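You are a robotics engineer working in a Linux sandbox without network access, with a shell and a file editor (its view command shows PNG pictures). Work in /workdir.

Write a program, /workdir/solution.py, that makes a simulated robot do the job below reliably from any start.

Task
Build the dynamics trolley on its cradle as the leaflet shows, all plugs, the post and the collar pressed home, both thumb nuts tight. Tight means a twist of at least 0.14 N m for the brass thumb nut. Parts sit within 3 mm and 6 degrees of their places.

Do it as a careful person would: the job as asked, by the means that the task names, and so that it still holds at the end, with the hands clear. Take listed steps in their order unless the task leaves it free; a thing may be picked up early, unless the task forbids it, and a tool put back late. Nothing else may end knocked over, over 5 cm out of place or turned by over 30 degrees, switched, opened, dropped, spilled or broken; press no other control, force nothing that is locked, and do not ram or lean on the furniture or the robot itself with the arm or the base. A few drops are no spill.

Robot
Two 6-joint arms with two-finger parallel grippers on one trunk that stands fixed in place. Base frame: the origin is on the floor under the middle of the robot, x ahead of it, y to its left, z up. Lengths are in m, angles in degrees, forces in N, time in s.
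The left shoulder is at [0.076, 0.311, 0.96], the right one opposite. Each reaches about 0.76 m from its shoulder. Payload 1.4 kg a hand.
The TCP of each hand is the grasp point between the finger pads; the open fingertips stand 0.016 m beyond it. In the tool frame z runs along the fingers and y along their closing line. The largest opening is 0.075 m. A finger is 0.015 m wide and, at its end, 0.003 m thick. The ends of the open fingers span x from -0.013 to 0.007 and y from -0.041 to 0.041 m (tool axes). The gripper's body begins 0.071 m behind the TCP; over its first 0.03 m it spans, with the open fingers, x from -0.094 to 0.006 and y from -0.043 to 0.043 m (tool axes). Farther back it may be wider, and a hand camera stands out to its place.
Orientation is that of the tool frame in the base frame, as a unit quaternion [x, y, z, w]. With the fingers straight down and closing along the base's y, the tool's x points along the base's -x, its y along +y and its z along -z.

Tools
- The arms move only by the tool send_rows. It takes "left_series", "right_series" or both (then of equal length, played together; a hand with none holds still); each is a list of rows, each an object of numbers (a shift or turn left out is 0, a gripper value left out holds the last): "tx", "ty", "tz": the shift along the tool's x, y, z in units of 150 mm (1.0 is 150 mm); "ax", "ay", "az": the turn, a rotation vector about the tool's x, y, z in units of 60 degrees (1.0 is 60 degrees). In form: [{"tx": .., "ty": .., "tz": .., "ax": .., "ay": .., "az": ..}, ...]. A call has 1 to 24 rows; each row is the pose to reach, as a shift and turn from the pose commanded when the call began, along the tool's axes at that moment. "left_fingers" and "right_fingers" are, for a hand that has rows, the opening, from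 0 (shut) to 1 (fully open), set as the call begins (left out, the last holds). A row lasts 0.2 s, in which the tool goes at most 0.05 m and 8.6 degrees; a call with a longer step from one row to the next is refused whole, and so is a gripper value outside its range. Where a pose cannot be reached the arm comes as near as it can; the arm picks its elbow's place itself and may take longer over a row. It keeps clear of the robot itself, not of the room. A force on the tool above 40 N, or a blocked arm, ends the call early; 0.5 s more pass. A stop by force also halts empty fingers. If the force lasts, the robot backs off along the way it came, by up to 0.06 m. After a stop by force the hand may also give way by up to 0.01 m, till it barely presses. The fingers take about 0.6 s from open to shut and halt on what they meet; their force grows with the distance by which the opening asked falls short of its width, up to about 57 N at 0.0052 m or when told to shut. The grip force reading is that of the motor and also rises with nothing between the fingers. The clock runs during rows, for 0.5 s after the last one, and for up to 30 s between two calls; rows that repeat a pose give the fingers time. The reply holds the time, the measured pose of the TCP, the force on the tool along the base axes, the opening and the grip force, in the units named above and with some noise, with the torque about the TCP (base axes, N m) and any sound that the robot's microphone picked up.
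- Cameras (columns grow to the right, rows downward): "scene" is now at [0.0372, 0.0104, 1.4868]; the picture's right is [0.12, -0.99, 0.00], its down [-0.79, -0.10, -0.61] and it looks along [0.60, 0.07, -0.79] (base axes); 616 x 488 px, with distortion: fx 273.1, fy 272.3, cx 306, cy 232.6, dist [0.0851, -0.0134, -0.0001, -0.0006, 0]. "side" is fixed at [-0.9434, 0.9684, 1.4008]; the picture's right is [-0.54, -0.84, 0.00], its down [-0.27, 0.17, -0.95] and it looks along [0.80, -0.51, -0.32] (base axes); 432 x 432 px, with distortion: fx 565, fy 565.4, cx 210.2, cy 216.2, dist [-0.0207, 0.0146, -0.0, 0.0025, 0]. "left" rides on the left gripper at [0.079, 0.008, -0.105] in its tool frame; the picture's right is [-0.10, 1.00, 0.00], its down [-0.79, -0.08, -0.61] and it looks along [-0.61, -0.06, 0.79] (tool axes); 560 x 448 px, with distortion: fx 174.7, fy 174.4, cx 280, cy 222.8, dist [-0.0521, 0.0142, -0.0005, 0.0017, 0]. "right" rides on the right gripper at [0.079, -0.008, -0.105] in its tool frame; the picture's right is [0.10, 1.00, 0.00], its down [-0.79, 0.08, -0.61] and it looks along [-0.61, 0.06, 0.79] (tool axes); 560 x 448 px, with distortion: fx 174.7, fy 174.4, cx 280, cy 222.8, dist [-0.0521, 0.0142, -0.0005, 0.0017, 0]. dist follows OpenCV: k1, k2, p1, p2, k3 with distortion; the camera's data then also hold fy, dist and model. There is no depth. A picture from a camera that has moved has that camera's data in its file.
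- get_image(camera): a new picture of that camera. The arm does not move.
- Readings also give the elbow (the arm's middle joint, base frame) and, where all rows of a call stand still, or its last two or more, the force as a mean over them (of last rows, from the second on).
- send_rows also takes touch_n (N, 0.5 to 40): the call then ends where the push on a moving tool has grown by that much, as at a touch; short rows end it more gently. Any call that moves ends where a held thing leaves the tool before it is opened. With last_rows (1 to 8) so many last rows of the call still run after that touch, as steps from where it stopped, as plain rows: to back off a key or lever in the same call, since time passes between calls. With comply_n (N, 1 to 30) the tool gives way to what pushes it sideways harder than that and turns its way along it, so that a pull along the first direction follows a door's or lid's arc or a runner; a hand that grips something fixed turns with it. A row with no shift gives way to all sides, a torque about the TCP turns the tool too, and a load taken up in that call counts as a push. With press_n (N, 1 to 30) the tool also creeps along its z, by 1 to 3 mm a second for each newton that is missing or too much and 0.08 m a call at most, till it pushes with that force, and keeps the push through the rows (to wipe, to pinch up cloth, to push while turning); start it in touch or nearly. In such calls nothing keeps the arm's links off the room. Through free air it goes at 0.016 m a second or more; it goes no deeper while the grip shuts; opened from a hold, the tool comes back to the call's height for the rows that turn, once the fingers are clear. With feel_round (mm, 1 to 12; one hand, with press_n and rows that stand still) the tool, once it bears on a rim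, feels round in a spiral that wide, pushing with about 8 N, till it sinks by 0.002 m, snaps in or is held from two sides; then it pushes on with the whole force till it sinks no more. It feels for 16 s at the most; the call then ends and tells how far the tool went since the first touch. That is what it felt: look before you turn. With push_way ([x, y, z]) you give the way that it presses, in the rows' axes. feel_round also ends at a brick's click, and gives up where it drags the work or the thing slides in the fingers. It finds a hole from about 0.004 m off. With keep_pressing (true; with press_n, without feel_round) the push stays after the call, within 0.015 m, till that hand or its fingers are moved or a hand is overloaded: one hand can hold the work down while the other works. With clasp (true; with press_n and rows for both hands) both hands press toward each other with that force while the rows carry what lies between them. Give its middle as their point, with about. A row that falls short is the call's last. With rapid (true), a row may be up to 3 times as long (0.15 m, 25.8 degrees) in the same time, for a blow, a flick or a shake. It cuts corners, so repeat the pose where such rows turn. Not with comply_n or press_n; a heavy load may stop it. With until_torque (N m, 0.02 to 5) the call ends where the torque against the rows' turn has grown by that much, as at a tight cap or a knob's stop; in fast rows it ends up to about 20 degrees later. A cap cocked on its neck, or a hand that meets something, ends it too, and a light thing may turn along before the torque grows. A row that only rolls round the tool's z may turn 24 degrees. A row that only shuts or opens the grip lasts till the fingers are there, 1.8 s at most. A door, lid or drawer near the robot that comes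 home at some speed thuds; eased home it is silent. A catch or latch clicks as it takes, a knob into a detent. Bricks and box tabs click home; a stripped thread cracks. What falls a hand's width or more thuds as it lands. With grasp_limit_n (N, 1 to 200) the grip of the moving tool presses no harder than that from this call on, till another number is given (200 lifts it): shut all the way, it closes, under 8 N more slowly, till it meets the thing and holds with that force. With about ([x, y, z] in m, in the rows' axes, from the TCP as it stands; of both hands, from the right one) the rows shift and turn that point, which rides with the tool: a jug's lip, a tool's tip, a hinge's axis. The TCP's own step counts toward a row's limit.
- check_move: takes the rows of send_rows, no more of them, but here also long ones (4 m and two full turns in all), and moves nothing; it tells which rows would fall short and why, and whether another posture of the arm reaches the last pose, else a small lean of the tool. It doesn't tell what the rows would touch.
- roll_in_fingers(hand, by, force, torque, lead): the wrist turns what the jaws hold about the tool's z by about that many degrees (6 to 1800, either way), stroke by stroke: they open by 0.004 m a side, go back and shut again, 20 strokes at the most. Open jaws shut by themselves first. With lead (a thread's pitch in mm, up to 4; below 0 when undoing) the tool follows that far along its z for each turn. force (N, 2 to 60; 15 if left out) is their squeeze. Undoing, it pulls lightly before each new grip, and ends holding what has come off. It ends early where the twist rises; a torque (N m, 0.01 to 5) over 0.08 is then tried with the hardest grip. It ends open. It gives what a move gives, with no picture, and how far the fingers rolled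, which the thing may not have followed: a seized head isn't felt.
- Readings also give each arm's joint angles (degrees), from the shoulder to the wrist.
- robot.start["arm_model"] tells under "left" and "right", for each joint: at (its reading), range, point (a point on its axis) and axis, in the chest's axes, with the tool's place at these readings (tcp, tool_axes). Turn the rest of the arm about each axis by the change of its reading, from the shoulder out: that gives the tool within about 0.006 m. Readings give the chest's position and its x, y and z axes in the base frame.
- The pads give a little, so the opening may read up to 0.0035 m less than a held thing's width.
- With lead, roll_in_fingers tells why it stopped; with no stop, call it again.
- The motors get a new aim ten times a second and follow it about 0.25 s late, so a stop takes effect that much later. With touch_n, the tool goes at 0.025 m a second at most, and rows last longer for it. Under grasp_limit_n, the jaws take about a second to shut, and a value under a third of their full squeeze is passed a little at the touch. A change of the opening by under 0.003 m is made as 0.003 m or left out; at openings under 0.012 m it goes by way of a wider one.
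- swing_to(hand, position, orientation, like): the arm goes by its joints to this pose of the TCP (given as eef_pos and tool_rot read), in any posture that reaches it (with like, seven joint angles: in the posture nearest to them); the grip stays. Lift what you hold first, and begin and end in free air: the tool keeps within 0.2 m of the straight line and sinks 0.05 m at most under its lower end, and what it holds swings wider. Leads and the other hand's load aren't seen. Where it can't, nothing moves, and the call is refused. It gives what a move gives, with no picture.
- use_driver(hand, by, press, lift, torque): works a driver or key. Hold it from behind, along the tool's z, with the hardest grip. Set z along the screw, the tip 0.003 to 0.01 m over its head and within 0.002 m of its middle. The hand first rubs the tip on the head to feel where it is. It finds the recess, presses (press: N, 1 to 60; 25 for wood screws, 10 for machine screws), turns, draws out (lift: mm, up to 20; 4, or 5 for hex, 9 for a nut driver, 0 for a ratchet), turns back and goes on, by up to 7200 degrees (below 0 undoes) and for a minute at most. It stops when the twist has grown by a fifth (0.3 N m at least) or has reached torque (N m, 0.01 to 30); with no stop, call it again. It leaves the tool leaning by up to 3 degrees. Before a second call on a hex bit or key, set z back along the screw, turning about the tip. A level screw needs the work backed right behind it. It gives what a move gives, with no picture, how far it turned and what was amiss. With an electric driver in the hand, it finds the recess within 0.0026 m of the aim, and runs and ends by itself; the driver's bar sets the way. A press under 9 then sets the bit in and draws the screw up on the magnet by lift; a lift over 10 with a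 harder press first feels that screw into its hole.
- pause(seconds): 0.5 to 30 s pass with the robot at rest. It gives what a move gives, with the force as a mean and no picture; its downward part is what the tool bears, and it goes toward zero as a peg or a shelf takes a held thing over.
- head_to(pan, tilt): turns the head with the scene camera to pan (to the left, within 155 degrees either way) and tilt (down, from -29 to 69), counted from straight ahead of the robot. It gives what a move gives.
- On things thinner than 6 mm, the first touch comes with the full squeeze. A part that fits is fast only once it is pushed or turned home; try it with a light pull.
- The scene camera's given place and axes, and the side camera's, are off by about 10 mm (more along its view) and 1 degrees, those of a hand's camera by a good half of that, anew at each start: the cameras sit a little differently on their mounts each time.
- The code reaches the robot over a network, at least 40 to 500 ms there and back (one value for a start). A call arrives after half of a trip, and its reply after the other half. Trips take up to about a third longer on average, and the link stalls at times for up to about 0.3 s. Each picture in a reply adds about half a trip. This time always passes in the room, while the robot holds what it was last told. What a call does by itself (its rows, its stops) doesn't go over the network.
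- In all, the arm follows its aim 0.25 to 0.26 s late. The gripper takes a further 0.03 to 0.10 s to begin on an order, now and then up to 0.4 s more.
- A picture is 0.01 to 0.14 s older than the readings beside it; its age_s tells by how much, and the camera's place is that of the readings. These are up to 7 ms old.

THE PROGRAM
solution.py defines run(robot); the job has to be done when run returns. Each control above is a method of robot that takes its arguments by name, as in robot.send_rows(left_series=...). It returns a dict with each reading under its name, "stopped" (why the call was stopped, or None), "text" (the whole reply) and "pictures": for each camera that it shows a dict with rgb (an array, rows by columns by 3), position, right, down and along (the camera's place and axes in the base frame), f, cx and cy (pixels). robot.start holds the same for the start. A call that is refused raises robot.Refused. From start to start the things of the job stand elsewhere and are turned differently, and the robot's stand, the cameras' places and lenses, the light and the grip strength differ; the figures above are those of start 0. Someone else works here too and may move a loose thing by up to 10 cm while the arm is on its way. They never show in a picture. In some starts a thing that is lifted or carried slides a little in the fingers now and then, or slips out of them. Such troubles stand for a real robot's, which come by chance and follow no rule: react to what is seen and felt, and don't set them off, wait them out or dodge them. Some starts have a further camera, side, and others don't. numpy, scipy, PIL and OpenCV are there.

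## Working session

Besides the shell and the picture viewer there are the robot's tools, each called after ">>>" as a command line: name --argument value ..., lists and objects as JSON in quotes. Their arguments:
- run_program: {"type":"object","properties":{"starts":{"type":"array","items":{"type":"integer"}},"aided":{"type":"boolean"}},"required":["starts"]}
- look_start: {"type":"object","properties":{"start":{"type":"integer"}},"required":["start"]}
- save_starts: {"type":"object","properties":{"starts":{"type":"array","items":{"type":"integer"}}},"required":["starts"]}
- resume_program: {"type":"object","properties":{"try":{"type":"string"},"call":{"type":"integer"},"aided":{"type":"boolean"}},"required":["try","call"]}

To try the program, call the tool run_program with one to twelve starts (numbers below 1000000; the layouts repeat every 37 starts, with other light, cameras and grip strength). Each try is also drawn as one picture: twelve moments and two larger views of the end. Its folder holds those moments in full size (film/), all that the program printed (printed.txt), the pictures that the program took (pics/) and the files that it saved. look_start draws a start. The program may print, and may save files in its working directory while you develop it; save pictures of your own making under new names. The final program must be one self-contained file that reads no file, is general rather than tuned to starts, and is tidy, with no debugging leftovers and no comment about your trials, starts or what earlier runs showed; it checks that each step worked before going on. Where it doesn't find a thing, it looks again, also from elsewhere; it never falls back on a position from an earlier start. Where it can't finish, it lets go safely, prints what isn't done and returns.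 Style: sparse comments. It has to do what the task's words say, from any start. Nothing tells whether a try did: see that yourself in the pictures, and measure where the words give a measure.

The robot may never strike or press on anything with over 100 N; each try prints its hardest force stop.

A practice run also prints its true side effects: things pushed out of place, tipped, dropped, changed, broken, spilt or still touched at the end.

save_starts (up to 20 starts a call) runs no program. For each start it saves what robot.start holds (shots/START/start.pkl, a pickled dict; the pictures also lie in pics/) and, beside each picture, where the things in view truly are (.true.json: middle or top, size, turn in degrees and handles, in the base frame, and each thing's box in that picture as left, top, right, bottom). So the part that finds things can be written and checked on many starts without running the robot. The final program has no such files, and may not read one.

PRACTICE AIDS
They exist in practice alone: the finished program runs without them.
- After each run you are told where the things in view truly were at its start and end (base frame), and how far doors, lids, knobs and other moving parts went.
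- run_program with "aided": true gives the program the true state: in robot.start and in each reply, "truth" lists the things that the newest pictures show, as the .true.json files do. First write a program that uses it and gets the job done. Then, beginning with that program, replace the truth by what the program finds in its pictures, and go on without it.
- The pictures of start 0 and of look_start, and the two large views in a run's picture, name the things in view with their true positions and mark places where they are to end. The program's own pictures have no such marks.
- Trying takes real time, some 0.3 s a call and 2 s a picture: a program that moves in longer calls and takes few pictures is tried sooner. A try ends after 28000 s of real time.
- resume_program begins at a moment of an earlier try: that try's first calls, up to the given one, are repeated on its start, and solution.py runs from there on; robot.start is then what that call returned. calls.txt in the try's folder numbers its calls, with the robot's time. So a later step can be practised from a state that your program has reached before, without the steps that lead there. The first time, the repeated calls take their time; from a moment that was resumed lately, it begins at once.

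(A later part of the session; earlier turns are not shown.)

```bash
cd /workdir && cat src/f_hand.py src/g_cell.py
```

```text
class Hand:
    """One arm. Its joints trail their aim by their friction, and they and its base truly stand off their readings."""

    STIFFNESS = np.array([66, 66, 66, 9.5, 9.5, 9.5]) * 1000
    DRIFT = np.radians([0.17, 0.17, 0.2, 0.4, 0.35, 0.3])
    SCATTER = np.radians([0.07, 0.08, 0.09, 0.07, 0.06, 0.06])

    def __init__(self, belief, name, start):
        self.belief, self.name, self.side = belief, name, 1 if name == 'left' else -1
        self.chain = Chain(start['arm_model'][name], np.array(start['chest position']))
        self.parent, self.local = None, np.zeros(15)
        self.slot = belief.enrol(self, np.r_[np.radians([0.6, 0.8, 0.8, 3.5, 3.5, 3.5]), self.DRIFT, 3.5, 3.5, 3.5])
        # The readings are about right at the fingertips in a middle posture, whatever the joints' errors.
        middle = at(380, 300 * self.side, 830) @ turn(EY, 180)
        self.shifts = np.c_[-self.chain.jacobian(self.chain.solve(middle), middle[:3, 3])[:3], np.zeros((3, 6)), np.eye(3)]
        self.q = np.radians(start[name + '_joint angles'])[self.chain.used]
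        self.read(start)
        self.picture = Picture(start['pictures'][name])
        self.mount = inv(self.chain.pose(self.q)) @ self.picture.stated
        self.camera = Body(belief, name, None, self, self.mount, spread((3.5, 3.5, 7), 0.5))
        self.aim, self.synced, self.asked = self.q, False, self.opening
        self.drag, self.trim = np.radians([0.22, 0.22, 0.17, 0.4, 0.55, 0.6]), np.radians([-0.08, -0.17, -0.1, 0, 0, 0])
        self.stiction = np.radians([0, 0.35, 0.25, 0.15, 0.1, 0.2])
        self.held, self.width, self._cache = None, 0, (None, None)
        self.home = self.chain.solve(at(290, 450 * self.side, 980) @ turn(EY, 180))

    @property
    def error(self):
        return self.local[:6] + self.local[6:12]

    @property
    def base(self):
        return at(*self.shifts @ self.local)

    @property
    def pose(self):
        key = np.r_[self.q, self.local]
        if not np.array_equal(key, self._cache[0]):
            self._cache = key, self.pose_at(self.q)
        return self._cache[1]

    @property
    def bias(self):
        """How far off the aim has to lie for the joints to bear no load but what the hand carries."""
        if not self.held or self.held.parent is not self:
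            return self.trim
        return self.trim + self.held.kind.weight * self.jacobian(self.held.middle)[2] / self.STIFFNESS

    @property
    def shape(self):
        return hand_shape(self.name, round(self.opening * 4) / 4)

    def nudge(self, change):
        self.local = self.local + change

    def twists(self):
        out = np.zeros((6, len(self.belief.cover)))
        out[:, self.slot] = np.c_[np.tile(self.jacobian(np.zeros(3)), 2), np.zeros((6, 3))] + np.eye(6, 3) @ self.shifts
        return out

    def jacobian(self, point):
        return self.chain.jacobian(self.q + self.error, point - self.base[:3, 3])

    def joints(self, T):
        return self.chain.solve(inv(self.base) @ T) - self.error

    def pose_at(self, q):
        return self.base @ self.chain.pose(q + self.error)

    def room(self, T):
        q = self.chain.solve(inv(self.base) @ T)
        return np.minimum(self.chain.room(q - self.error), np.nan_to_num(np.degrees(q[..., 2]) - 22, nan=-99.0))

    def read(self, reply):
        """Takes a reply's readings; the tool's pose and the elbow refine the rounded joint angles."""
        def value(key):
            return np.array(reply[f'{self.name}_{key}'])

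        q = np.radians(value('joint angles'))[self.chain.used]
        T, points, axes = self.chain.frames(q)
        J = self.chain.jacobian(q, T[:3, 3])
        elbow = np.cross(axes, points[2] - points).T * (np.arange(6) < 2)
        gap = np.r_[np.zeros(6), (value('eef_pos') * 1000 - T[:3, 3]) / 0.08, (value('elbow') * 1000 - points[2]) / 0.15,
                    rotvec(Rotation.from_quat(value('tool_rot')).as_matrix() @ T[:3, :3].T) / 9e-4]
        A = np.vstack([np.eye(6) / 6e-4, J[:3] / 0.08, elbow / 0.15, J[3:] / 9e-4])
        self.moved_to(q + np.linalg.lstsq(A, gap, rcond=None)[0])
        self.opening, self.force, self.torque = float(value('opening')) * 1000, value('ft_force'), value('ft_torque')

    def moved_to(self, q):
        """Part of the arm's error changes with its posture, and is forgotten as it moves."""
        keep = np.exp(-np.degrees(np.abs(q - self.q).max()) / 25)
        own, cover = self.slot.start + np.arange(6, 12), self.belief.cover
        cover[own] *= keep
        cover[:, own] *= keep
        cover[own, own] += (1 - keep ** 2) * self.DRIFT ** 2
        self.q, self.local = q, self.local * np.repeat([1, keep, 1], (6, 6, 3))

    def friction(self, q):
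        """How far each joint trails its aim; that grows with the weight it bears."""
        T, points, axes = self.chain.frames(q)
        middles = np.array([points[1:3].mean(0), points[2:4].mean(0), points[4], apply(T, (-30, 0, -100))])
        torques = (np.cross(middles - points[:, None], EZ) * axes[:, None]).sum(2)
        borne = np.arange(4) >= np.array([0, 0, 1, 2, 3, 3])[:, None]
        return self.drag + 0.11 * np.abs(torques * borne @ (9.8, 11.8, 7.8, 8.8)) / self.STIFFNESS

    def lead(self, path):
        """Aims that draw the joints along a path against their friction."""
        aims, last = [], self.q
        pull = np.clip((self.aim - self.bias - self.q) / self.friction(self.q), -1, 1)
        for q in path:
            pull = np.clip(pull + (q - last) / np.radians(0.08), -1, 1)
            aims.append(q + self.bias + pull * self.friction(q))
            last = q
        return aims

    def spheres(self, q):
        """Middles of balls of radius 42 that cover the arm's links."""
        points = apply(self.base, self.chain.frames(q + self.error)[1])
        return np.vstack([np.linspace(points[j], points[j + 1], n) for j, n in ((1, 7), (2, 7), (3, 3))])
class Trouble(Exception):
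    """A step did not work as meant."""


class Cell:
    """The robot and what it knows of the table: looking, clearances and moves."""

    def __init__(self, robot):
        self.robot, self.belief = robot, Belief()
        self.hands = [Hand(self.belief, name, robot.start) for name in HANDS]
        top, others = room_shapes(520, 0)
        self.table = Body(self.belief, 'table', top, None, at(z=TABLE), spread((0, 0, 1.5), 0))
        self.room = Body(self.belief, 'room', others, None, np.eye(4), np.zeros(6))
        self.head = Body(self.belief, 'scene', None, None, np.eye(4), np.zeros(6))
        self.things, self.snaps = [], 0

    def other(self, hand):
        return self.hands[hand is self.hands[0]]

    def bodies(self):
        return self.hands + self.things + [self.table, self.room]

    def take_picture(self, hand):
        name = hand.name if hand else 'scene'
        picture = Picture(self.robot.get_image(camera=name)['pictures'][name])
        if hand:
            hand.moved_to(hand.chain.solve(picture.stated @ inv(hand.mount)))
            hand.picture = picture
        return picture

    def look(self, hand, *wanted):
        """Takes a picture with a hand's camera; returns how well each wanted body shows in it."""
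        picture = self.take_picture(hand)
        if not hand.held and hand.opening > 20:
            self.belief.fit(picture, hand.camera, self.bodies(), [hand])
        return self.belief.see(picture, hand.camera, self.bodies(), wanted)

    def gaps(self, tools, points, limit, ignore=(), only=None):
        """For each tool pose, the least distance of points in its frame to the things around."""
        world = apply(tools, points)
        best = np.full(world.shape[:-2], float(limit))
        low, high = world.reshape(-1, 3).min(0), world.reshape(-1, 3).max(0)
        for body in self.things + [self.table, self.room] if only is None else only:
            if body not in ignore and body.parent not in self.hands:
                T = body.pose
                corners = apply(T, body.shape.corners)
                if (corners.min(0) - limit < high).all() and (corners.max(0) + limit > low).all():
                    best = np.minimum(best, body.shape.distance(apply(inv(T), world), limit).min(-1))
        return best

    def load_points(self, hand):
        points = hand_points(hand.name, hand.opening)
        return np.vstack([points, apply(hand.held.local, hand.held.shape.skin(5))]) if hand.held else points

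    def arms_gap(self, hand, q, other_q, limit, links_only=False):
        """The least distance between the two arms, with what they hold."""
        other = self.other(hand)
        mine, theirs = hand.spheres(q), other.spheres(other_q)
        T, U = hand.pose_at(q), other.pose_at(other_q)
        best = min(limit, norm(mine[:, None] - theirs).min() - 84)
        for arm, tool, balls in ((hand, T, theirs), (other, U, mine)):
            best = min(best, arm.shape.distance(apply(inv(tool), balls), limit + 42).min() - 42)
        if not links_only and norm(T[:3, 3] - U[:3, 3]) < 480:
            points = apply(inv(U) @ T, self.load_points(hand))
            best = min(best, other.shape.distance(points, limit).min())
            if other.held:
                best = min(best, other.held.shape.distance(apply(inv(other.held.local), points), limit).min())
        return best

    def clearance(self, hand, path, limit):
        links = self.room.shape.distance(np.array([hand.spheres(q)[3:] for q in path]), limit + 50).min(1) - 50
        return np.minimum(links, self.gaps(np.array([hand.pose_at(q) for q in path]), self.load_points(hand), limit))

    def is_free(self, hand, path):
        """Whether a path keeps well clear of everything, or draws clear of what is close at its ends."""
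        other = self.other(hand).q
        tips = np.array([apply(hand.pose_at(q), [(0, 0, 30), (90, 0, -110), (-90, 0, -80)]) for q in path])
        run = np.r_[0, np.cumsum(norm(np.diff(tips, axis=0)).max(1) + 1e-6)]

        def keeps(gap, limit, spacing):
            along = np.linspace(0, run[-1], int(run[-1] / spacing) + 2)
            gaps = gap(np.array([np.interp(along, run, joint) for joint in path.T]).T)
            ends = np.minimum(gaps[0] + 0.25 * np.maximum(along - 25, 0), gaps[-1] + 0.25 * np.maximum(along[::-1] - 25, 0))
            return (gaps >= np.minimum(ends, limit) - 1.5).all()

        return (hand.chain.room(path[1:]).min() > -4
                and all(keeps(lambda qs: self.clearance(hand, qs, 22), 22, spacing) for spacing in (40, 9))
                and keeps(lambda qs: np.array([self.arms_gap(hand, q, other, 32) for q in qs]), 32, 22))

    def call(self, control, **arguments):
        try:
            reply = control(**arguments)
        except self.robot.Refused as refusal:
            raise Trouble(f'a move was refused: {refusal}') from None
        self.snaps += 'snap' in (reply.get('heard') or '')
        for hand in self.hands:
            hand.read(reply)
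        return reply

    def send(self, hand, aims, opening=None, **options):
        """Plays joint aims as rows."""
        if not np.isfinite(aims).all():
            raise Trouble(f'the {hand.name} arm cannot reach')
        scale = np.repeat([150, np.pi / 3], 3)
        if opening is not None:
            hand.asked = float(np.clip(opening, 0, 75))
            options[hand.name + '_fingers'] = hand.asked / 75
        rows, last = [], hand.aim
        for aim in aims:
            d = unstep(inv(hand.chain.pose(last)) @ hand.chain.pose(aim))
            count = int(max(norm(d[:3]) / 42, np.degrees(norm(d[3:])) / 7.8)) + 1
            rows += list(np.linspace(last, aim, count + 1)[1:])
            last = aim
        for first in range(0, len(rows), 24):
            back, part = inv(hand.chain.pose(hand.aim)), rows[first:first + 24]
            series = [dict(zip(('tx', 'ty', 'tz', 'ax', 'ay', 'az'), (unstep(back @ hand.chain.pose(q)) / scale).tolist()))
                      for q in part]
            reply = self.call(self.robot.send_rows, **{hand.name + '_series': series}, **options)
            hand.aim = part[-1]
            if reply['stopped']:
                for each in self.hands:
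                    each.aim, each.synced = each.q, False
                raise Trouble(f'the {hand.name} arm stopped: {reply["stopped"]}')
        return reply

    def relax(self, hand, opening=None, **options):
        """Takes the load off the joints where they stand, and works the fingers."""
        self.send(hand, [hand.q + hand.bias] * 2, opening, **options)

    def follow(self, hand, path, rest=1, free=True, **options):
        """Draws the joints along a path; in free air their friction is learnt from where they end."""
        before = hand.q
        aims = hand.lead(path)
        self.send(hand, aims + aims[-1:] * rest, **options)
        if free and hand.synced and np.degrees(np.abs(path[-1] - hand.q)).max() > 2.5:
            hand.synced = False
            raise Trouble(f'the {hand.name} arm is held up')
        pull = (hand.aim - hand.bias - path[-1]) / hand.friction(path[-1])
        moved = (np.abs(pull) > 0.99) & (np.abs(hand.q - before) > np.radians(0.1))
        miss = np.clip(path[-1] - hand.q, -0.008, 0.008) * moved * free
        hand.drag = np.clip(hand.drag + 0.15 * miss * pull, 0.001, 0.02)
        hand.trim = hand.trim + 0.12 * miss

    def line(self, hand, T, pace=12.0, start=None):
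        """Joint angles along a straight move of the tool."""
        start = hand.pose if start is None else start
        if hand.room(T) < -3:
            raise Trouble(f'the {hand.name} arm cannot reach')
        count = int(max(norm(T[:3, 3] - start[:3, 3]), 3 * angle(start, T)) / pace) + 1
        tools = np.array([blend(start, T, (k + 1) / count) for k in range(count)])
        if hand.room(tools).min() < -3:
            raise Trouble(f'the {hand.name} arm cannot reach')
        return list(hand.joints(tools))

    def slide(self, hand, T, pace=12.0, **options):
        self.follow(hand, self.line(hand, T, pace), **options)

    def route(self, hand, goal, detours=27):
        """A free path of the joints to the goal, or None."""
        def raised(q, height):
            for lift in (height, height / 2, 0):
                T = at(z=lift) @ hand.pose_at(q)
                if lift == 0 or hand.room(T) > 0:
                    return hand.joints(T)

        def backed(q):
            T = hand.pose_at(q) @ at(z=-70)
            return hand.joints(T) if hand.room(T) > 0 else q

        tops = [[raised(hand.q, h), raised(goal, h)] for h in (60, 140)] + [[backed(hand.q), backed(goal)]]
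        ways = [[]] + tops + [[a, hand.home, b] for a, b in tops]
        ways += [[tops[k % 3][0], (hand.q + goal + hand.home) / 3 + self.belief.random.normal(0, 0.3, 6), tops[k // 3 % 3][1]]
                 for k in range(detours)]
        for way in ways:
            path = [hand.q]
            for q in way + [goal]:
                A, B = hand.pose_at(path[-1]), hand.pose_at(q)
                size = max(norm(A[:3, 3] - B[:3, 3]) / 28, angle(A, B) / 6, np.degrees(np.abs(q - path[-1]).max()) / 6)
                path += list(np.linspace(path[-1], q, int(size) + 2)[1:])
            if self.is_free(hand, np.array(path)):
                return path[1:]
        return None

    def travel(self, hand, goal, opening=None):
        """Goes to a pose or to joint angles through free air, with the other arm out of the way if need be."""
        goal = hand.joints(goal) if goal.ndim == 2 else goal
        if hand.chain.room(goal) < -4:
            raise Trouble(f'the {hand.name} arm cannot reach')
        other = self.other(hand)
        path = self.route(hand, goal) if self.arms_gap(hand, goal, other.q, 10) > 5 else None
        if path is None and np.abs(other.q - other.home).max() > 0.1:
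            away = self.route(other, other.home)
            if away:
                self.follow(other, away)
            path = self.route(hand, goal)
        if path is None:
            raise Trouble(f'the {hand.name} arm has no free way')
        self.follow(hand, path, opening=opening)
        if not hand.synced and min(self.clearance(hand, [hand.q], 25)[0], self.arms_gap(hand, hand.q, other.q, 25)) >= 20:
            self.swing(hand, goal)

    def swing(self, hand, q):
        """An absolute move, after which the commanded pose is known again."""
        T = hand.chain.pose(q)
        self.call(self.robot.swing_to, hand=hand.name, position=(T[:3, 3] / 1000).tolist(),
                  orientation=Rotation.from_matrix(T[:3, :3]).as_quat().tolist(), like=np.insert(np.degrees(q), 2, 0).tolist())
        hand.aim, hand.synced = q, True

    def settle(self, hand, T, point, slack, tries=7):
        """Creeps to the pose till a point that rides with the tool is within slack; returns the miss in slacks.

        Its miss is counted after the shoulder alone has brought it to the right height."""
        local = apply(inv(T), point)
        for left in range(tries, -1, -1):
            now = hand.pose
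            J = hand.jacobian(apply(now, local))
            weights = np.eye(6)
            weights[:2, 2] = -J[:2, 1] / J[2, 1]
            weights /= slack[:, None]
            miss = weights @ np.r_[point - apply(now, local), rotvec(T[:3, :3] @ now[:3, :3].T)]
            size = max(norm(miss[:2]), np.abs(miss[2:]).max())
            if size < 1 or not left:
                return size
            # Each joint that moves may stick or jump, so as few as possible do.
            options = []
            for use in itertools.product((False, True), repeat=6):
                A = weights @ J * use
                change = np.linalg.solve(A.T @ A + np.eye(6) * 300, A.T @ miss)
                if any(use):
                    scatter = np.hypot(hand.SCATTER, 0.25 * change)
                    options.append((((miss - A @ change) ** 2).sum() + ((A * scatter) ** 2).sum(), change))
            self.jog(hand, min(options, key=lambda option: option[0])[1])

    def jog(self, hand, change):
        """Moves joints by a little. Small steps are made as short pulses, which do not overshoot."""
        way, size, before = np.sign(change), np.abs(change), hand.q
        rest = hand.q + hand.bias
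        pulsed = (size < np.radians(0.45)) & (np.arange(6) > 0)
        first = rest + way * (hand.friction(hand.q) + np.where(pulsed, hand.stiction + 1.6 * size, size))
        then = np.where(pulsed, rest + change, first)
        self.send(hand, [np.where(way != 0, aim, hand.aim) for aim in (first, then)])
        short = np.clip(size - (hand.q - before) * way, -0.004, 0.004) * np.abs(way)
        hand.stiction = np.clip(hand.stiction + 0.8 * short * pulsed, -0.003, 0.012)
        hand.drag = np.clip(hand.drag + 0.4 * short * ~pulsed * (short < 0.7 * size), 0.001, 0.02)

    def push(self, hand, force, torque=np.zeros(3), point=None, rows=2, **options):
        """Leans on what the hand touches, with a force at a point."""
        J = hand.jacobian(hand.pose[:3, 3] if point is None else point)
        load = J.T @ np.r_[force, torque] / hand.STIFFNESS
        goal = hand.q + hand.bias + load + np.sign(load) * np.minimum(np.abs(load), hand.friction(hand.q))
        count = int(np.degrees(np.abs(goal - hand.aim).max()) / 4) + 1
        return self.send(hand, list(np.linspace(hand.aim, goal, count + 1)[1:]) + [goal] * (rows - 1), **options)
```

```bash
cd /workdir && cat src/h_find.py src/i_plan.py
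```

```text
class Finder(Cell):
    """Finds the cradle, the boards and the parts."""

    HEAD_POSES = ((0, 52), (20, 48), (-20, 48), (0, 62))

    def __init__(self, robot):
        super().__init__(robot)
        self.kinds, self.parts, self.boards = make_kinds(), [], []
        self.cradle = self.add('cradle', cradle_shape(), self.table, np.eye(4))
        self.chassis = self.add('chassis', chassis_shape(), self.cradle, np.eye(4), (0.6, 0.6, 0.2), (0.1, 0.1, 0.5))
        for extras, places in BOARDS:
            board = self.add('board', Shape(BOARD, *extras), self.table, np.eye(4))
            self.boards.append(board)
            for name, place in places:
                kind = self.kinds[name]
                part = self.add(name, kind.shape, board, place, (0.6, 0.6, 0.3), (0.4, 0.4, 0.5))
                part.kind, part.seated = kind, False
                self.parts.append(part)

    def add(self, name, shape, parent, local, shift=0, degrees=0):
        body = Body(self.belief, name, shape, parent, local, np.zeros(6))
        body.loosen(spread(shift, degrees))
        body.found = True
        self.things.append(body)
        return body

    def family(self, body):
        return [body] + [member for child in self.things if child.parent is body for member in self.family(child)]

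    def park(self):
        for hand in self.hands:
            if np.abs(hand.q - hand.home).max() > 0.1:
                self.travel(hand, hand.home)

    def overview(self, pan, tilt):
        self.call(self.robot.head_to, pan=pan, tilt=tilt)
        picture = self.take_picture(None)
        self.head.put(None, picture.stated, np.zeros(6))
        self.head.loosen(spread((8, 8, 15), 1.0), picture.stated)
        return picture

    def top_view(self, picture, camera, height):
        """Points in a level plane over the table, and their tones as under a neutral light."""
        grid = np.stack(np.meshgrid(np.arange(170, 900, 3.0), np.arange(-800, 800, 3.0), TABLE + height, indexing='ij'), -1)[:, :, 0]
        local = apply(inv(camera.pose), grid)
        uv = picture.project(local)
        tones, seen = lookup(picture.tones(0.7), uv), picture.inside(uv) & (local[..., 2] > 0)
        middle = seen & (np.abs(grid[..., 0] - 520) < 220) & (np.abs(grid[..., 1]) < 650)
        tones = tones - np.median(tones[middle], 0) + tone(np.array(GREY))
        return grid, np.where(seen[..., None], tones, 9)

    @staticmethod
    def spots(grid, likeness, size, count):
        """The middles of the best patches of about that size."""
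        score = cv2.GaussianBlur(likeness.astype(np.float32), (0, 0), size / 10)
        for _ in range(count):
            k = np.unravel_index(score.argmax(), score.shape)
            if score[k] > 0.08:
                yield grid[k]
            score[norm(grid - grid[k]) < size] = 0

    def guess(self, picture, camera, body, poses, reach, blur):
        """Tries the body at each pose with level shifts within reach; returns the best scores and shifted poses."""
        bodies, scores, shifted = self.bodies(), np.zeros(len(poses)), list(poses)
        wanted = [bodies.index(b) for b in self.family(body)]
        for n, pose in enumerate(poses):
            body.local = inv(body.parent.pose) @ pose
            outline = Outline(picture, camera.pose, [(b.shape, b.pose) for b in bodies], wanted, 2.0)
            if len(outline.uv) >= 10:
                pick = self.belief.random.permutation(len(outline.uv))[:160]
                slope = outline.slope[pick, :, :2]
                line = np.linspace(-reach, reach, min(int(reach * np.median(norm(slope)) / blur) * 2 + 3, 31))
                shifts = np.array(list(itertools.product(line, line)))
                uv = outline.uv[pick] + np.einsum('nij,kj->kni', slope, shifts)
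                score = (outline.match(uv, blur, 1.2 * blur + 0.5, pick) - 0.15).sum(1) / np.sqrt(len(pick))
                scores[n], shifted[n] = score.max(), at(*shifts[score.argmax()]) @ pose
        body.local = inv(body.parent.pose) @ shifted[scores.argmax()]
        return scores, shifted

    def viewpoints(self, hand, point, distance, aside=-0.3):
        """Tool poses from which the hand's camera sees the point clear of the fingers, the sight lines, and their lengths."""
        heading = np.degrees(np.arctan2(*(point - hand.chain.points[0])[1::-1]))
        yaws = np.array([at(*point) @ turn(EZ, heading + a) for a in range(-100, 101, 20)])
        pitches = np.array([turn(EY, 180 - a) for a in range(-15, 106, 15)])
        rolls = np.array([turn(EZ, a) for a in range(-120, 121, 30)])
        backs = np.array([at(*-hand.mount[:3, 3] - k * distance * unit(np.array([aside, 0, 1]))) for k in (1, 1.2, 1.45, 1.75, 2.1)])
        tools = (yaws[:, None, None, None] @ pitches[:, None, None] @ rolls[:, None] @ backs).reshape(-1, 4, 4)
        tools = tools[hand.room(tools) > 8]
        if len(tools):
            tools = tools[self.gaps(tools, hand_points(hand.name, hand.opening, False), 25) >= 25]
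        sights = point - (tools @ hand.mount)[:, :3, 3]
        return tools, unit(sights), norm(sights)

    def view(self, hand, point, distance, choice=0):
        """Takes the camera to a viewpoint; each choice looks from another side."""
        tools, sights, lengths = self.viewpoints(hand, point, distance)
        costs = 50 * (lengths / distance + sights[:, 2]) + 0.15 * np.degrees(np.abs(hand.joints(tools) - hand.home)[:, 3:]).sum(1)
        for _ in range(choice if len(tools) else 0):
            costs += 100 * (sights @ sights[costs.argmin()] > 0.83)
        for T in tools[np.argsort(costs)]:
            if self.clearance(hand, [hand.joints(T)], 20)[0] >= 20:
                self.travel(hand, T)
                return True
        return False

    def nearest_hands(self, point):
        return sorted(self.hands, key=lambda hand: norm(hand.chain.points[0] - point))

    def on_table(self):
        return [b for root in [self.cradle] + self.boards + self.parts if root.parent is self.table and root.found for b in self.family(root)]

    def surroundings(self, part):
        root = part
        while root.parent in self.things:
            root = root.parent
        if root is part and part.parent not in self.hands:
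            return [b for b in self.on_table() if b is not part and norm(b.pose[:3, 3] - part.pose[:3, 3]) < 300]
        return [b for b in self.family(root) if b is not part]

    def find_fixtures(self):
        fixtures = [(self.cradle, BLUE, 45, 150)] + [(board, WOOD, 22, 260) for board in self.boards]
        for pan, tilt in self.HEAD_POSES:
            picture = self.overview(pan, tilt)
            for body, *_ in fixtures:
                body.local = at(z=-2000)
            for body, colour, height, size in fixtures:
                grid, tones = self.top_view(picture, self.head, height)
                spots = self.spots(grid, likeness(tones, colour), size, 3)
                poses = [at(x, y, TABLE) @ turn(EZ, yaw) for x, y, _ in spots for yaw in range(-138, -40, 6)]
                self.guess(picture, self.head, body, poses, 36, 1.6)
                body.put(self.table, body.local, spread((25, 25, 0.2), (0.05, 0.05, 4)))
            scores = self.belief.see(picture, self.head, self.bodies(), self.on_table())
            if all(scores.get(body, 0) > 0.45 for body, *_ in fixtures):
                self.table.shape, self.room.shape = room_shapes(*self.cradle.pose[:2, 3])
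                return scores
        raise Trouble('the cradle and the boards were not found')

    def survey(self):
        for hand in self.hands:
            if hand.q[0] * hand.side < -0.2 or hand.pose[2, 3] < 900:
                self.travel(hand, hand.home)
            self.swing(hand, hand.home)
        seen = self.find_fixtures()
        for hand, board in zip(self.hands, sorted(self.boards, key=lambda b: -b.pose[1, 3])):
            for fixture in (board, self.cradle):
                for choice in range(3):
                    self.view(hand, fixture.middle, 270, choice)
                    scores = self.look(hand, *self.family(fixture))
                    if scores.get(fixture, 0) > 0.45:
                        seen.update((body, max(score, seen.get(body, 0))) for body, score in scores.items())
                        break
                else:
                    raise Trouble(f'the {hand.name} camera does not show the {fixture.name}')
            self.travel(hand, hand.home)
        for part in self.parts:
            if seen.get(part, 0) < 0.25:
                self.lose(part)
        return seen

    def lose(self, part, near=None):
        """Takes a part out of the known scene; near is where to look for it first."""
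        if part.found:
            part.near = part.pose[:3, 3] if near is None else near
        part.put(self.table, at(z=-2000), np.zeros(6))
        part.found = False

    def strange(self, picture, camera, colour):
        """Where on the table a small patch of a colour shows that nothing known explains."""
        grid, tones = self.top_view(picture, camera, 18)
        eye = camera.pose[:3, 3]
        colours = cast(eye, unit(grid - eye).reshape(-1, 3), [(b.shape, b.pose) for b in self.bodies()])[2].reshape(grid.shape)
        known = tone(cv2.GaussianBlur(np.abs(colours).astype(np.float32), (0, 0), 1))
        way = tone(np.array(colour)) - known
        share = np.clip(((tones - known) * way).sum(-1) / ((way ** 2).sum(-1) + 0.03), 0, 1.3)
        like = np.minimum(share, 1) * np.exp(-0.5 * (norm(tones - known - share[..., None] * way) / 0.2) ** 2)
        like = (like * (colours[..., 0] >= 0)).astype(np.float32)
        return grid, np.maximum(like - cv2.medianBlur((like * 255).astype(np.uint8), 25) / 255, 0)

    def inspect(self, part, spot):
        """Looks at a spot from two sides to see if and how the part lies there."""
        hand = self.nearest_hands(spot)[0]
        heights = spot[2] + 60 - np.arange(0, 80.0)
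        column = np.c_[np.tile(spot[:2], (80, 1)), heights][:, None]
        floor = heights[np.argmax(self.gaps(np.eye(4), column, 1, only=[self.table, self.cradle] + self.boards) < 0.5)]
        poses = [at(*spot[:2], floor) @ turn(EZ, yaw) @ rest for rest in resting_poses(part.kind) for yaw in range(0, 360, 10)]
        total = 0
        for choice in range(2):
            self.lose(part)
            if not self.view(hand, np.r_[spot[:2], floor + 10], 170, choice):
                return False
            self.look(hand, *self.on_table())
            scores, poses = self.guess(hand.picture, hand.camera, part, poses, 5 if choice else 22, 1.0 if choice else 1.6)
            order = np.argsort(-(total + scores))[:40]
            total, poses = (total + scores)[order], [poses[k] for k in order]
        part.put(self.table, inv(self.table.pose) @ poses[0], spread((2, 2, 0.6), (1.5, 1.5, 5)))
        part.found = self.belief.see(hand.picture, hand.camera, self.bodies(), [part]).get(part, 0) > 0.45
        if not part.found:
            self.lose(part)
        return part.found

    def search(self, part):
        self.lose(part)
        tried = []
        for pan, tilt in self.HEAD_POSES:
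            self.park()
            picture = self.overview(pan, tilt)
            self.belief.see(picture, self.head, self.bodies(), self.on_table())
            grid, like = self.strange(picture, self.head, part.kind.colour)
            like *= 0.5 + 0.5 * np.exp(-(norm((grid - part.near)[..., :2]) / 200) ** 4)
            for spot in self.spots(grid, like, 30, 3):
                if all(norm(spot - other) > 15 for other in tried):
                    tried.append(spot)
                    if self.inspect(part, spot):
                        return
        raise Trouble(f'the {part.name} was not found')

    def refind(self, part):
        """Looks from two sides whether a part is about where it should be, and searches for it if not."""
        if part.found:
            part.loosen(spread((3, 3, 2), 5))
            point = part.middle
            hand, scores = self.nearest_hands(point)[0], []
            for choice in range(2):
                if self.view(hand, point, 170, choice):
                    scores.append(self.look(hand, *self.surroundings(part), part).get(part, 0))
            if scores and min(scores) > part.kind.shows + 0.15:
                return
        self.search(part)


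def resting_poses(kind):
    """The ways in which a part can lie on a level surface, with its middle over the origin."""
    hard = [s for s in kind.shape.solids if s.hard]
    middle = np.average([s.corners.mean(0) for s in hard], 0, [s.hull.volume for s in hard])
    planes = Solid(np.vstack([s.corners for s in hard]), None).planes
    heights = -(planes[:, :3] @ middle + planes[:, 3])
    poses, downs = [], []
    for k in np.argsort(heights):
        down = planes[k, :3]
        stable = (planes[:, :3] @ (middle + heights[k] * down) + planes[:, 3]).max() < 0.01
        if stable and all((kind.same[:, :3, :3] @ other @ down).max() < 0.97 for other in downs):
            downs.append(down)
            T = np.eye(4)
            side = unit(np.cross(down, (0.36, 0.48, 0.8)))
            T[:3, :3] = side, np.cross(side, down), -down
            poses.append(at(z=heights[k]) @ T @ at(*-middle))
    return poses
Grip = collections.namedtuple('Grip', 'hand pose width')
PAD = np.array([(x, 0, z) for x in np.arange(-9.7, 5.6) for z in np.arange(-9.5, 16) if x > -4.5 - (16 - z)])
PLAY = 7.0


def make_grips(kind):
    """Tool poses in the part's frame with their widths, costs that grow as the hold gets poorer, and a thinned choice."""
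    grips = []
    for frame, half, axes in kind.holds:
        for k, degrees, flip in itertools.product(map('xyz'.index, axes), range(0, 360, 10), BOTH):
            closing = flip * np.eye(3)[k]
            ahead = turn(np.eye(3)[k], degrees)[:3, :3] @ np.eye(3)[k - 1]
            facing = np.eye(4)
            facing[:3, :3] = np.c_[np.cross(closing, ahead), closing, ahead]
            reach = np.abs(ahead) @ half
            depths = np.arange(min(reach + 2.5, 13), max(3 - reach, -13), -0.5)
            points = hand_points('left', 2 * half[k] + 4)
            points = points[(points[:, 2] > -25) | (np.arange(len(points)) % 5 == 0)]
            for aside in (1, -2, -5, 4) if len(depths) else ():
                tools = facing @ np.array([at(aside, 0, depth - 16) for depth in depths])
                deepest = bisect.bisect(tools, False, key=lambda T: kind.shape.distance(apply(frame @ T, points), 3).min() > 1.2)
                for n, T in enumerate(tools[deepest::5 if reach < 9 else 7]):
                    pad = apply(T, PAD)
                    pad = pad[(np.abs(pad) <= np.maximum(half, 2.5)).all(1)]
                    if len(pad) >= 17 and kind.shape.distance(apply(frame @ T, points), 3).min() > 1.2:
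                        lever = np.cross(apply(frame, pad.mean(0)) - kind.shape.centre, frame[:3, k])
                        cost = 70 / len(pad) + 0.025 * norm(lever * (1, 1, 1 if kind.flips else 0.3)) + 0.05 * abs(aside - 1)
                        grips.append((frame @ T, 2 * half[k], cost, degrees % 30 == 0 and aside == 1 and n % 2 == 0))
    return tuple(map(np.array, zip(*grips)))


class Stand:
    """How well a hand, with each of some grips, gets at a part in a given pose."""

    def __init__(self, cell, hand, part, pose, grips, widths, lift, strain):
        self.cell, self.hand, self.part, self.widths = cell, hand, part, widths
        self.lifts = np.array([at(z=z) for z in np.arange(0, lift + 8, 8.0)])
        self.tools = pose @ part.kind.same @ grips[:, None]
        room = np.minimum(hand.room(self.tools), hand.room(self.lifts[-1] @ self.tools))
        lean = np.degrees(np.arccos(np.clip(-self.tools[..., 2, 2], -1, 1)))
        self.costs = np.where((room > 3) & (lean < 82), strain * (lean / 40) ** 2 + 0.12 * np.maximum(16 - room, 0), np.inf)
        i, s = np.nonzero(self.costs < np.inf)
        if len(i):
            gaps = cell.gaps(self.tools[i, s], hand_points(hand.name, widths[i] + PLAY, False), 5, [part])
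            self.costs[i, s] += np.where(gaps > 1, 0.1 * (5 - gaps), np.inf)
            self.costs += 0.01 * np.nan_to_num(np.abs(np.degrees(hand.chain.solve(self.tools)[..., 5]))) / 3
        self.checked = np.zeros(self.costs.shape, bool)

    def best(self, i):
        """The cost and the tool's pose for one grip, after a close check of the clearance."""
        while True:
            s = self.costs[i].argmin()
            if self.checked[i, s] or self.costs[i, s] == np.inf:
                return self.costs[i, s], self.tools[i, s]
            points = hand_points(self.hand.name, self.widths[i] + PLAY)
            gap = self.cell.gaps(self.lifts @ self.tools[i, s], points, 5, [self.part]).min()
            self.costs[i, s] += 0.1 * (5 - gap) ** 2 if gap > 1 else np.inf
            self.checked[i, s] = True

    def choice(self, extra, count):
        """The best grips here, no two alike."""
        found = []
        for i in np.argsort(self.costs.min(1) + extra):
            if len(found) >= count or self.costs[i].min() == np.inf:
                break
            unlike = np.abs(self.tools[found, 0, :3] - self.tools[i, 0, :3]) * (25, 25, 25, 1)
            if (unlike.max((1, 2)) > 5.5).all() and self.best(i)[0] < np.inf:
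                found.append(i)
        return found


class Planner(Finder):
    """Chooses the grips that bring a part to its seat, from hand to hand if need be."""

    HANDOVER = 3.0

    def plan(self, part, holding=None, whim=0.0):
        """Returns a cost and the grips in turn. holding is the grip in which the part already is; whim varies the choice."""
        kind, seat = part.kind, part.carrier.pose @ part.place
        poses, widths, costs, plain = kind.grips
        costs = costs + whim * self.belief.random.random(len(costs))
        if holding:
            poses, widths = np.r_[poses, [holding.pose]], np.r_[widths, holding.width]
            costs, plain = np.r_[costs, 0], np.r_[plain, False]
        strain = 1.5 if kind.pressed else 1.0
        seats = {h: Stand(self, h, part, seat, poses, widths, part.travel + 10, strain) for h in self.hands}
        queue, order, starts, best = [], itertools.count(), {}, (np.inf, None)
        if holding:
            best = seats[holding.hand].best(len(poses) - 1)[0], [holding]
            starts[holding.hand] = [(0.0, len(poses) - 1, holding)]
        for hand in () if holding else self.hands:
            pick = Stand(self, hand, part, part.pose, poses, widths, 24, 0.5)

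            def start(i):
                cost, tool = pick.best(i)
                return cost + costs[i], i, Grip(hand, inv(part.pose) @ tool, widths[i])

            floor = pick.costs.min(1) + seats[hand].costs.min(1) + costs
            for i in np.argsort(floor):
                if floor[i] < best[0] and start(i)[0] + seats[hand].best(i)[0] < best[0]:
                    best = start(i)[0] + seats[hand].best(i)[0], [start(i)[2]]
            if best[0] > self.HANDOVER + 2:
                starts[hand] = [start(i) for i in pick.choice(costs, 70)]
        if best[0] < self.HANDOVER + 2:
            return best
        ends = {h: seats[h].choice(costs, 70) for h in self.hands}
        least = {h: min([seats[h].best(i)[0] + costs[i] for i in ends[h]], default=np.inf) for h in self.hands}
        rest = {h: self.HANDOVER + min(least[self.other(h)], least[h] + self.HANDOVER + 0.4) for h in self.hands}
        for hand, options in starts.items():
            for cost, i, grip in options:
                heapq.heappush(queue, (cost + rest[hand], next(order), cost, i, [grip], False))
        middle = np.flatnonzero(plain & (costs < 1.6))
        same = kind.same[::2] if kind.round else kind.same
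        done = set()
        while queue and queue[0][0] < best[0] and len(done) < 150:
            _, _, cost, i, chain, last = heapq.heappop(queue)
            grip = chain[-1]
            if not last and (grip.hand, i) in done:
                continue
            if len(chain) > 1 and (self.hands_gap(*chain[-2:]) < 2.5 or self.meeting(part, *chain[-2:]) is None):
                continue
            if last:
                return cost, chain
            done.add((grip.hand, i))
            taker = self.other(grip.hand)
            others = np.union1d(middle if len(chain) < 3 else [], ends[taker]).astype(int)
            tools = same @ poses[others, None]
            gaps = self.rough_gaps(grip, taker, tools, widths[others])
            for n, j in enumerate(others):
                for s in np.argsort(-gaps[n])[:3]:
                    if gaps[n, s] > 2.5:
                        total = cost + self.HANDOVER + costs[j] + 0.15 * (8 - gaps[n, s])
                        longer = chain + [Grip(taker, tools[n, s], widths[j])]
                        if j in ends[taker]:
                            whole = total + seats[taker].best(j)[0]
                            heapq.heappush(queue, (whole, next(order), whole, j, longer, True))
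                        if len(chain) < 3:
                            heapq.heappush(queue, (total + rest[taker], next(order), total, j, longer, False))
        return best

    @staticmethod
    def rough_gaps(grip, taker, tools, widths):
        """Distances between a hand that grips and the other hand at many poses."""
        gaps = np.full(tools.shape[:2], -1.0)
        n, s = np.nonzero(tools[..., :3, 2] @ grip.pose[:3, 2] < 0.6)
        shape = hand_shape(grip.hand.name, round(grip.width + PLAY / 2))
        for fine, stride in ((False, 1), (True, 7)):
            if len(n):
                points = hand_points(taker.name, widths[n] + PLAY / 2, fine)[:, ::stride]
                gaps[n, s] = shape.distance(apply(inv(grip.pose) @ tools[n, s], points), 8).min(1)
                n, s = n[gaps[n, s] > 2.5], s[gaps[n, s] > 2.5]
        return gaps

    @staticmethod
    def hands_gap(first, second):
        """The least distance between two hands on one part, as either opens and backs away."""
        backing, least = np.array([at(z=-z) for z in (0, 10, 22, 40)]), 8
        for one, two in ((first, second), (second, first)):
            points = apply(inv(one.pose) @ two.pose @ backing, hand_points(two.hand.name, two.width + PLAY))
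            least = min(least, hand_shape(one.hand.name, round(one.width)).distance(points, 8).min())
            if least < 2.5:
                break
        return least

    def meeting(self, part, giver, taker):
        """A pose of the part over the free table at which both hands hold it at ease, or None."""
        random = np.random.default_rng(1)
        poses = np.tile(np.eye(4), (2500, 1, 1))
        poses[:, :3, :3] = Rotation.random(len(poses), random).as_matrix()
        poses[:, :3, 3] = random.uniform((-170, -60, 130), (-100, 60, 260), (len(poses), 3)) + self.cradle.pose[:3, 3] * (1, 0.5, 1)
        room = np.minimum(giver.hand.room(poses @ giver.pose), taker.hand.room(poses @ taker.pose))
        good = np.flatnonzero(room > 10)
        poses, room = poses[good], room[good]
        for grip in (giver, taker) if len(good) else ():
            room = np.minimum(room, grip.hand.room(poses @ grip.pose @ at(z=-45)))
        for k in np.argsort(0.05 * poses[:, 2, 3] - np.minimum(room, 28))[:25]:
            tools = [poses[k] @ grip.pose for grip in (giver, taker)]
            free = min(self.gaps(T, hand_points(grip.hand.name, 75), 25, [part]) for T, grip in zip(tools, (giver, taker)))
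            joints = giver.hand.joints(tools[0]), taker.hand.joints(tools[1])
            if room[k] > 10 and free >= 25 and self.arms_gap(giver.hand, *joints, 30, links_only=True) >= 20:
                return poses[k]
        return None
```

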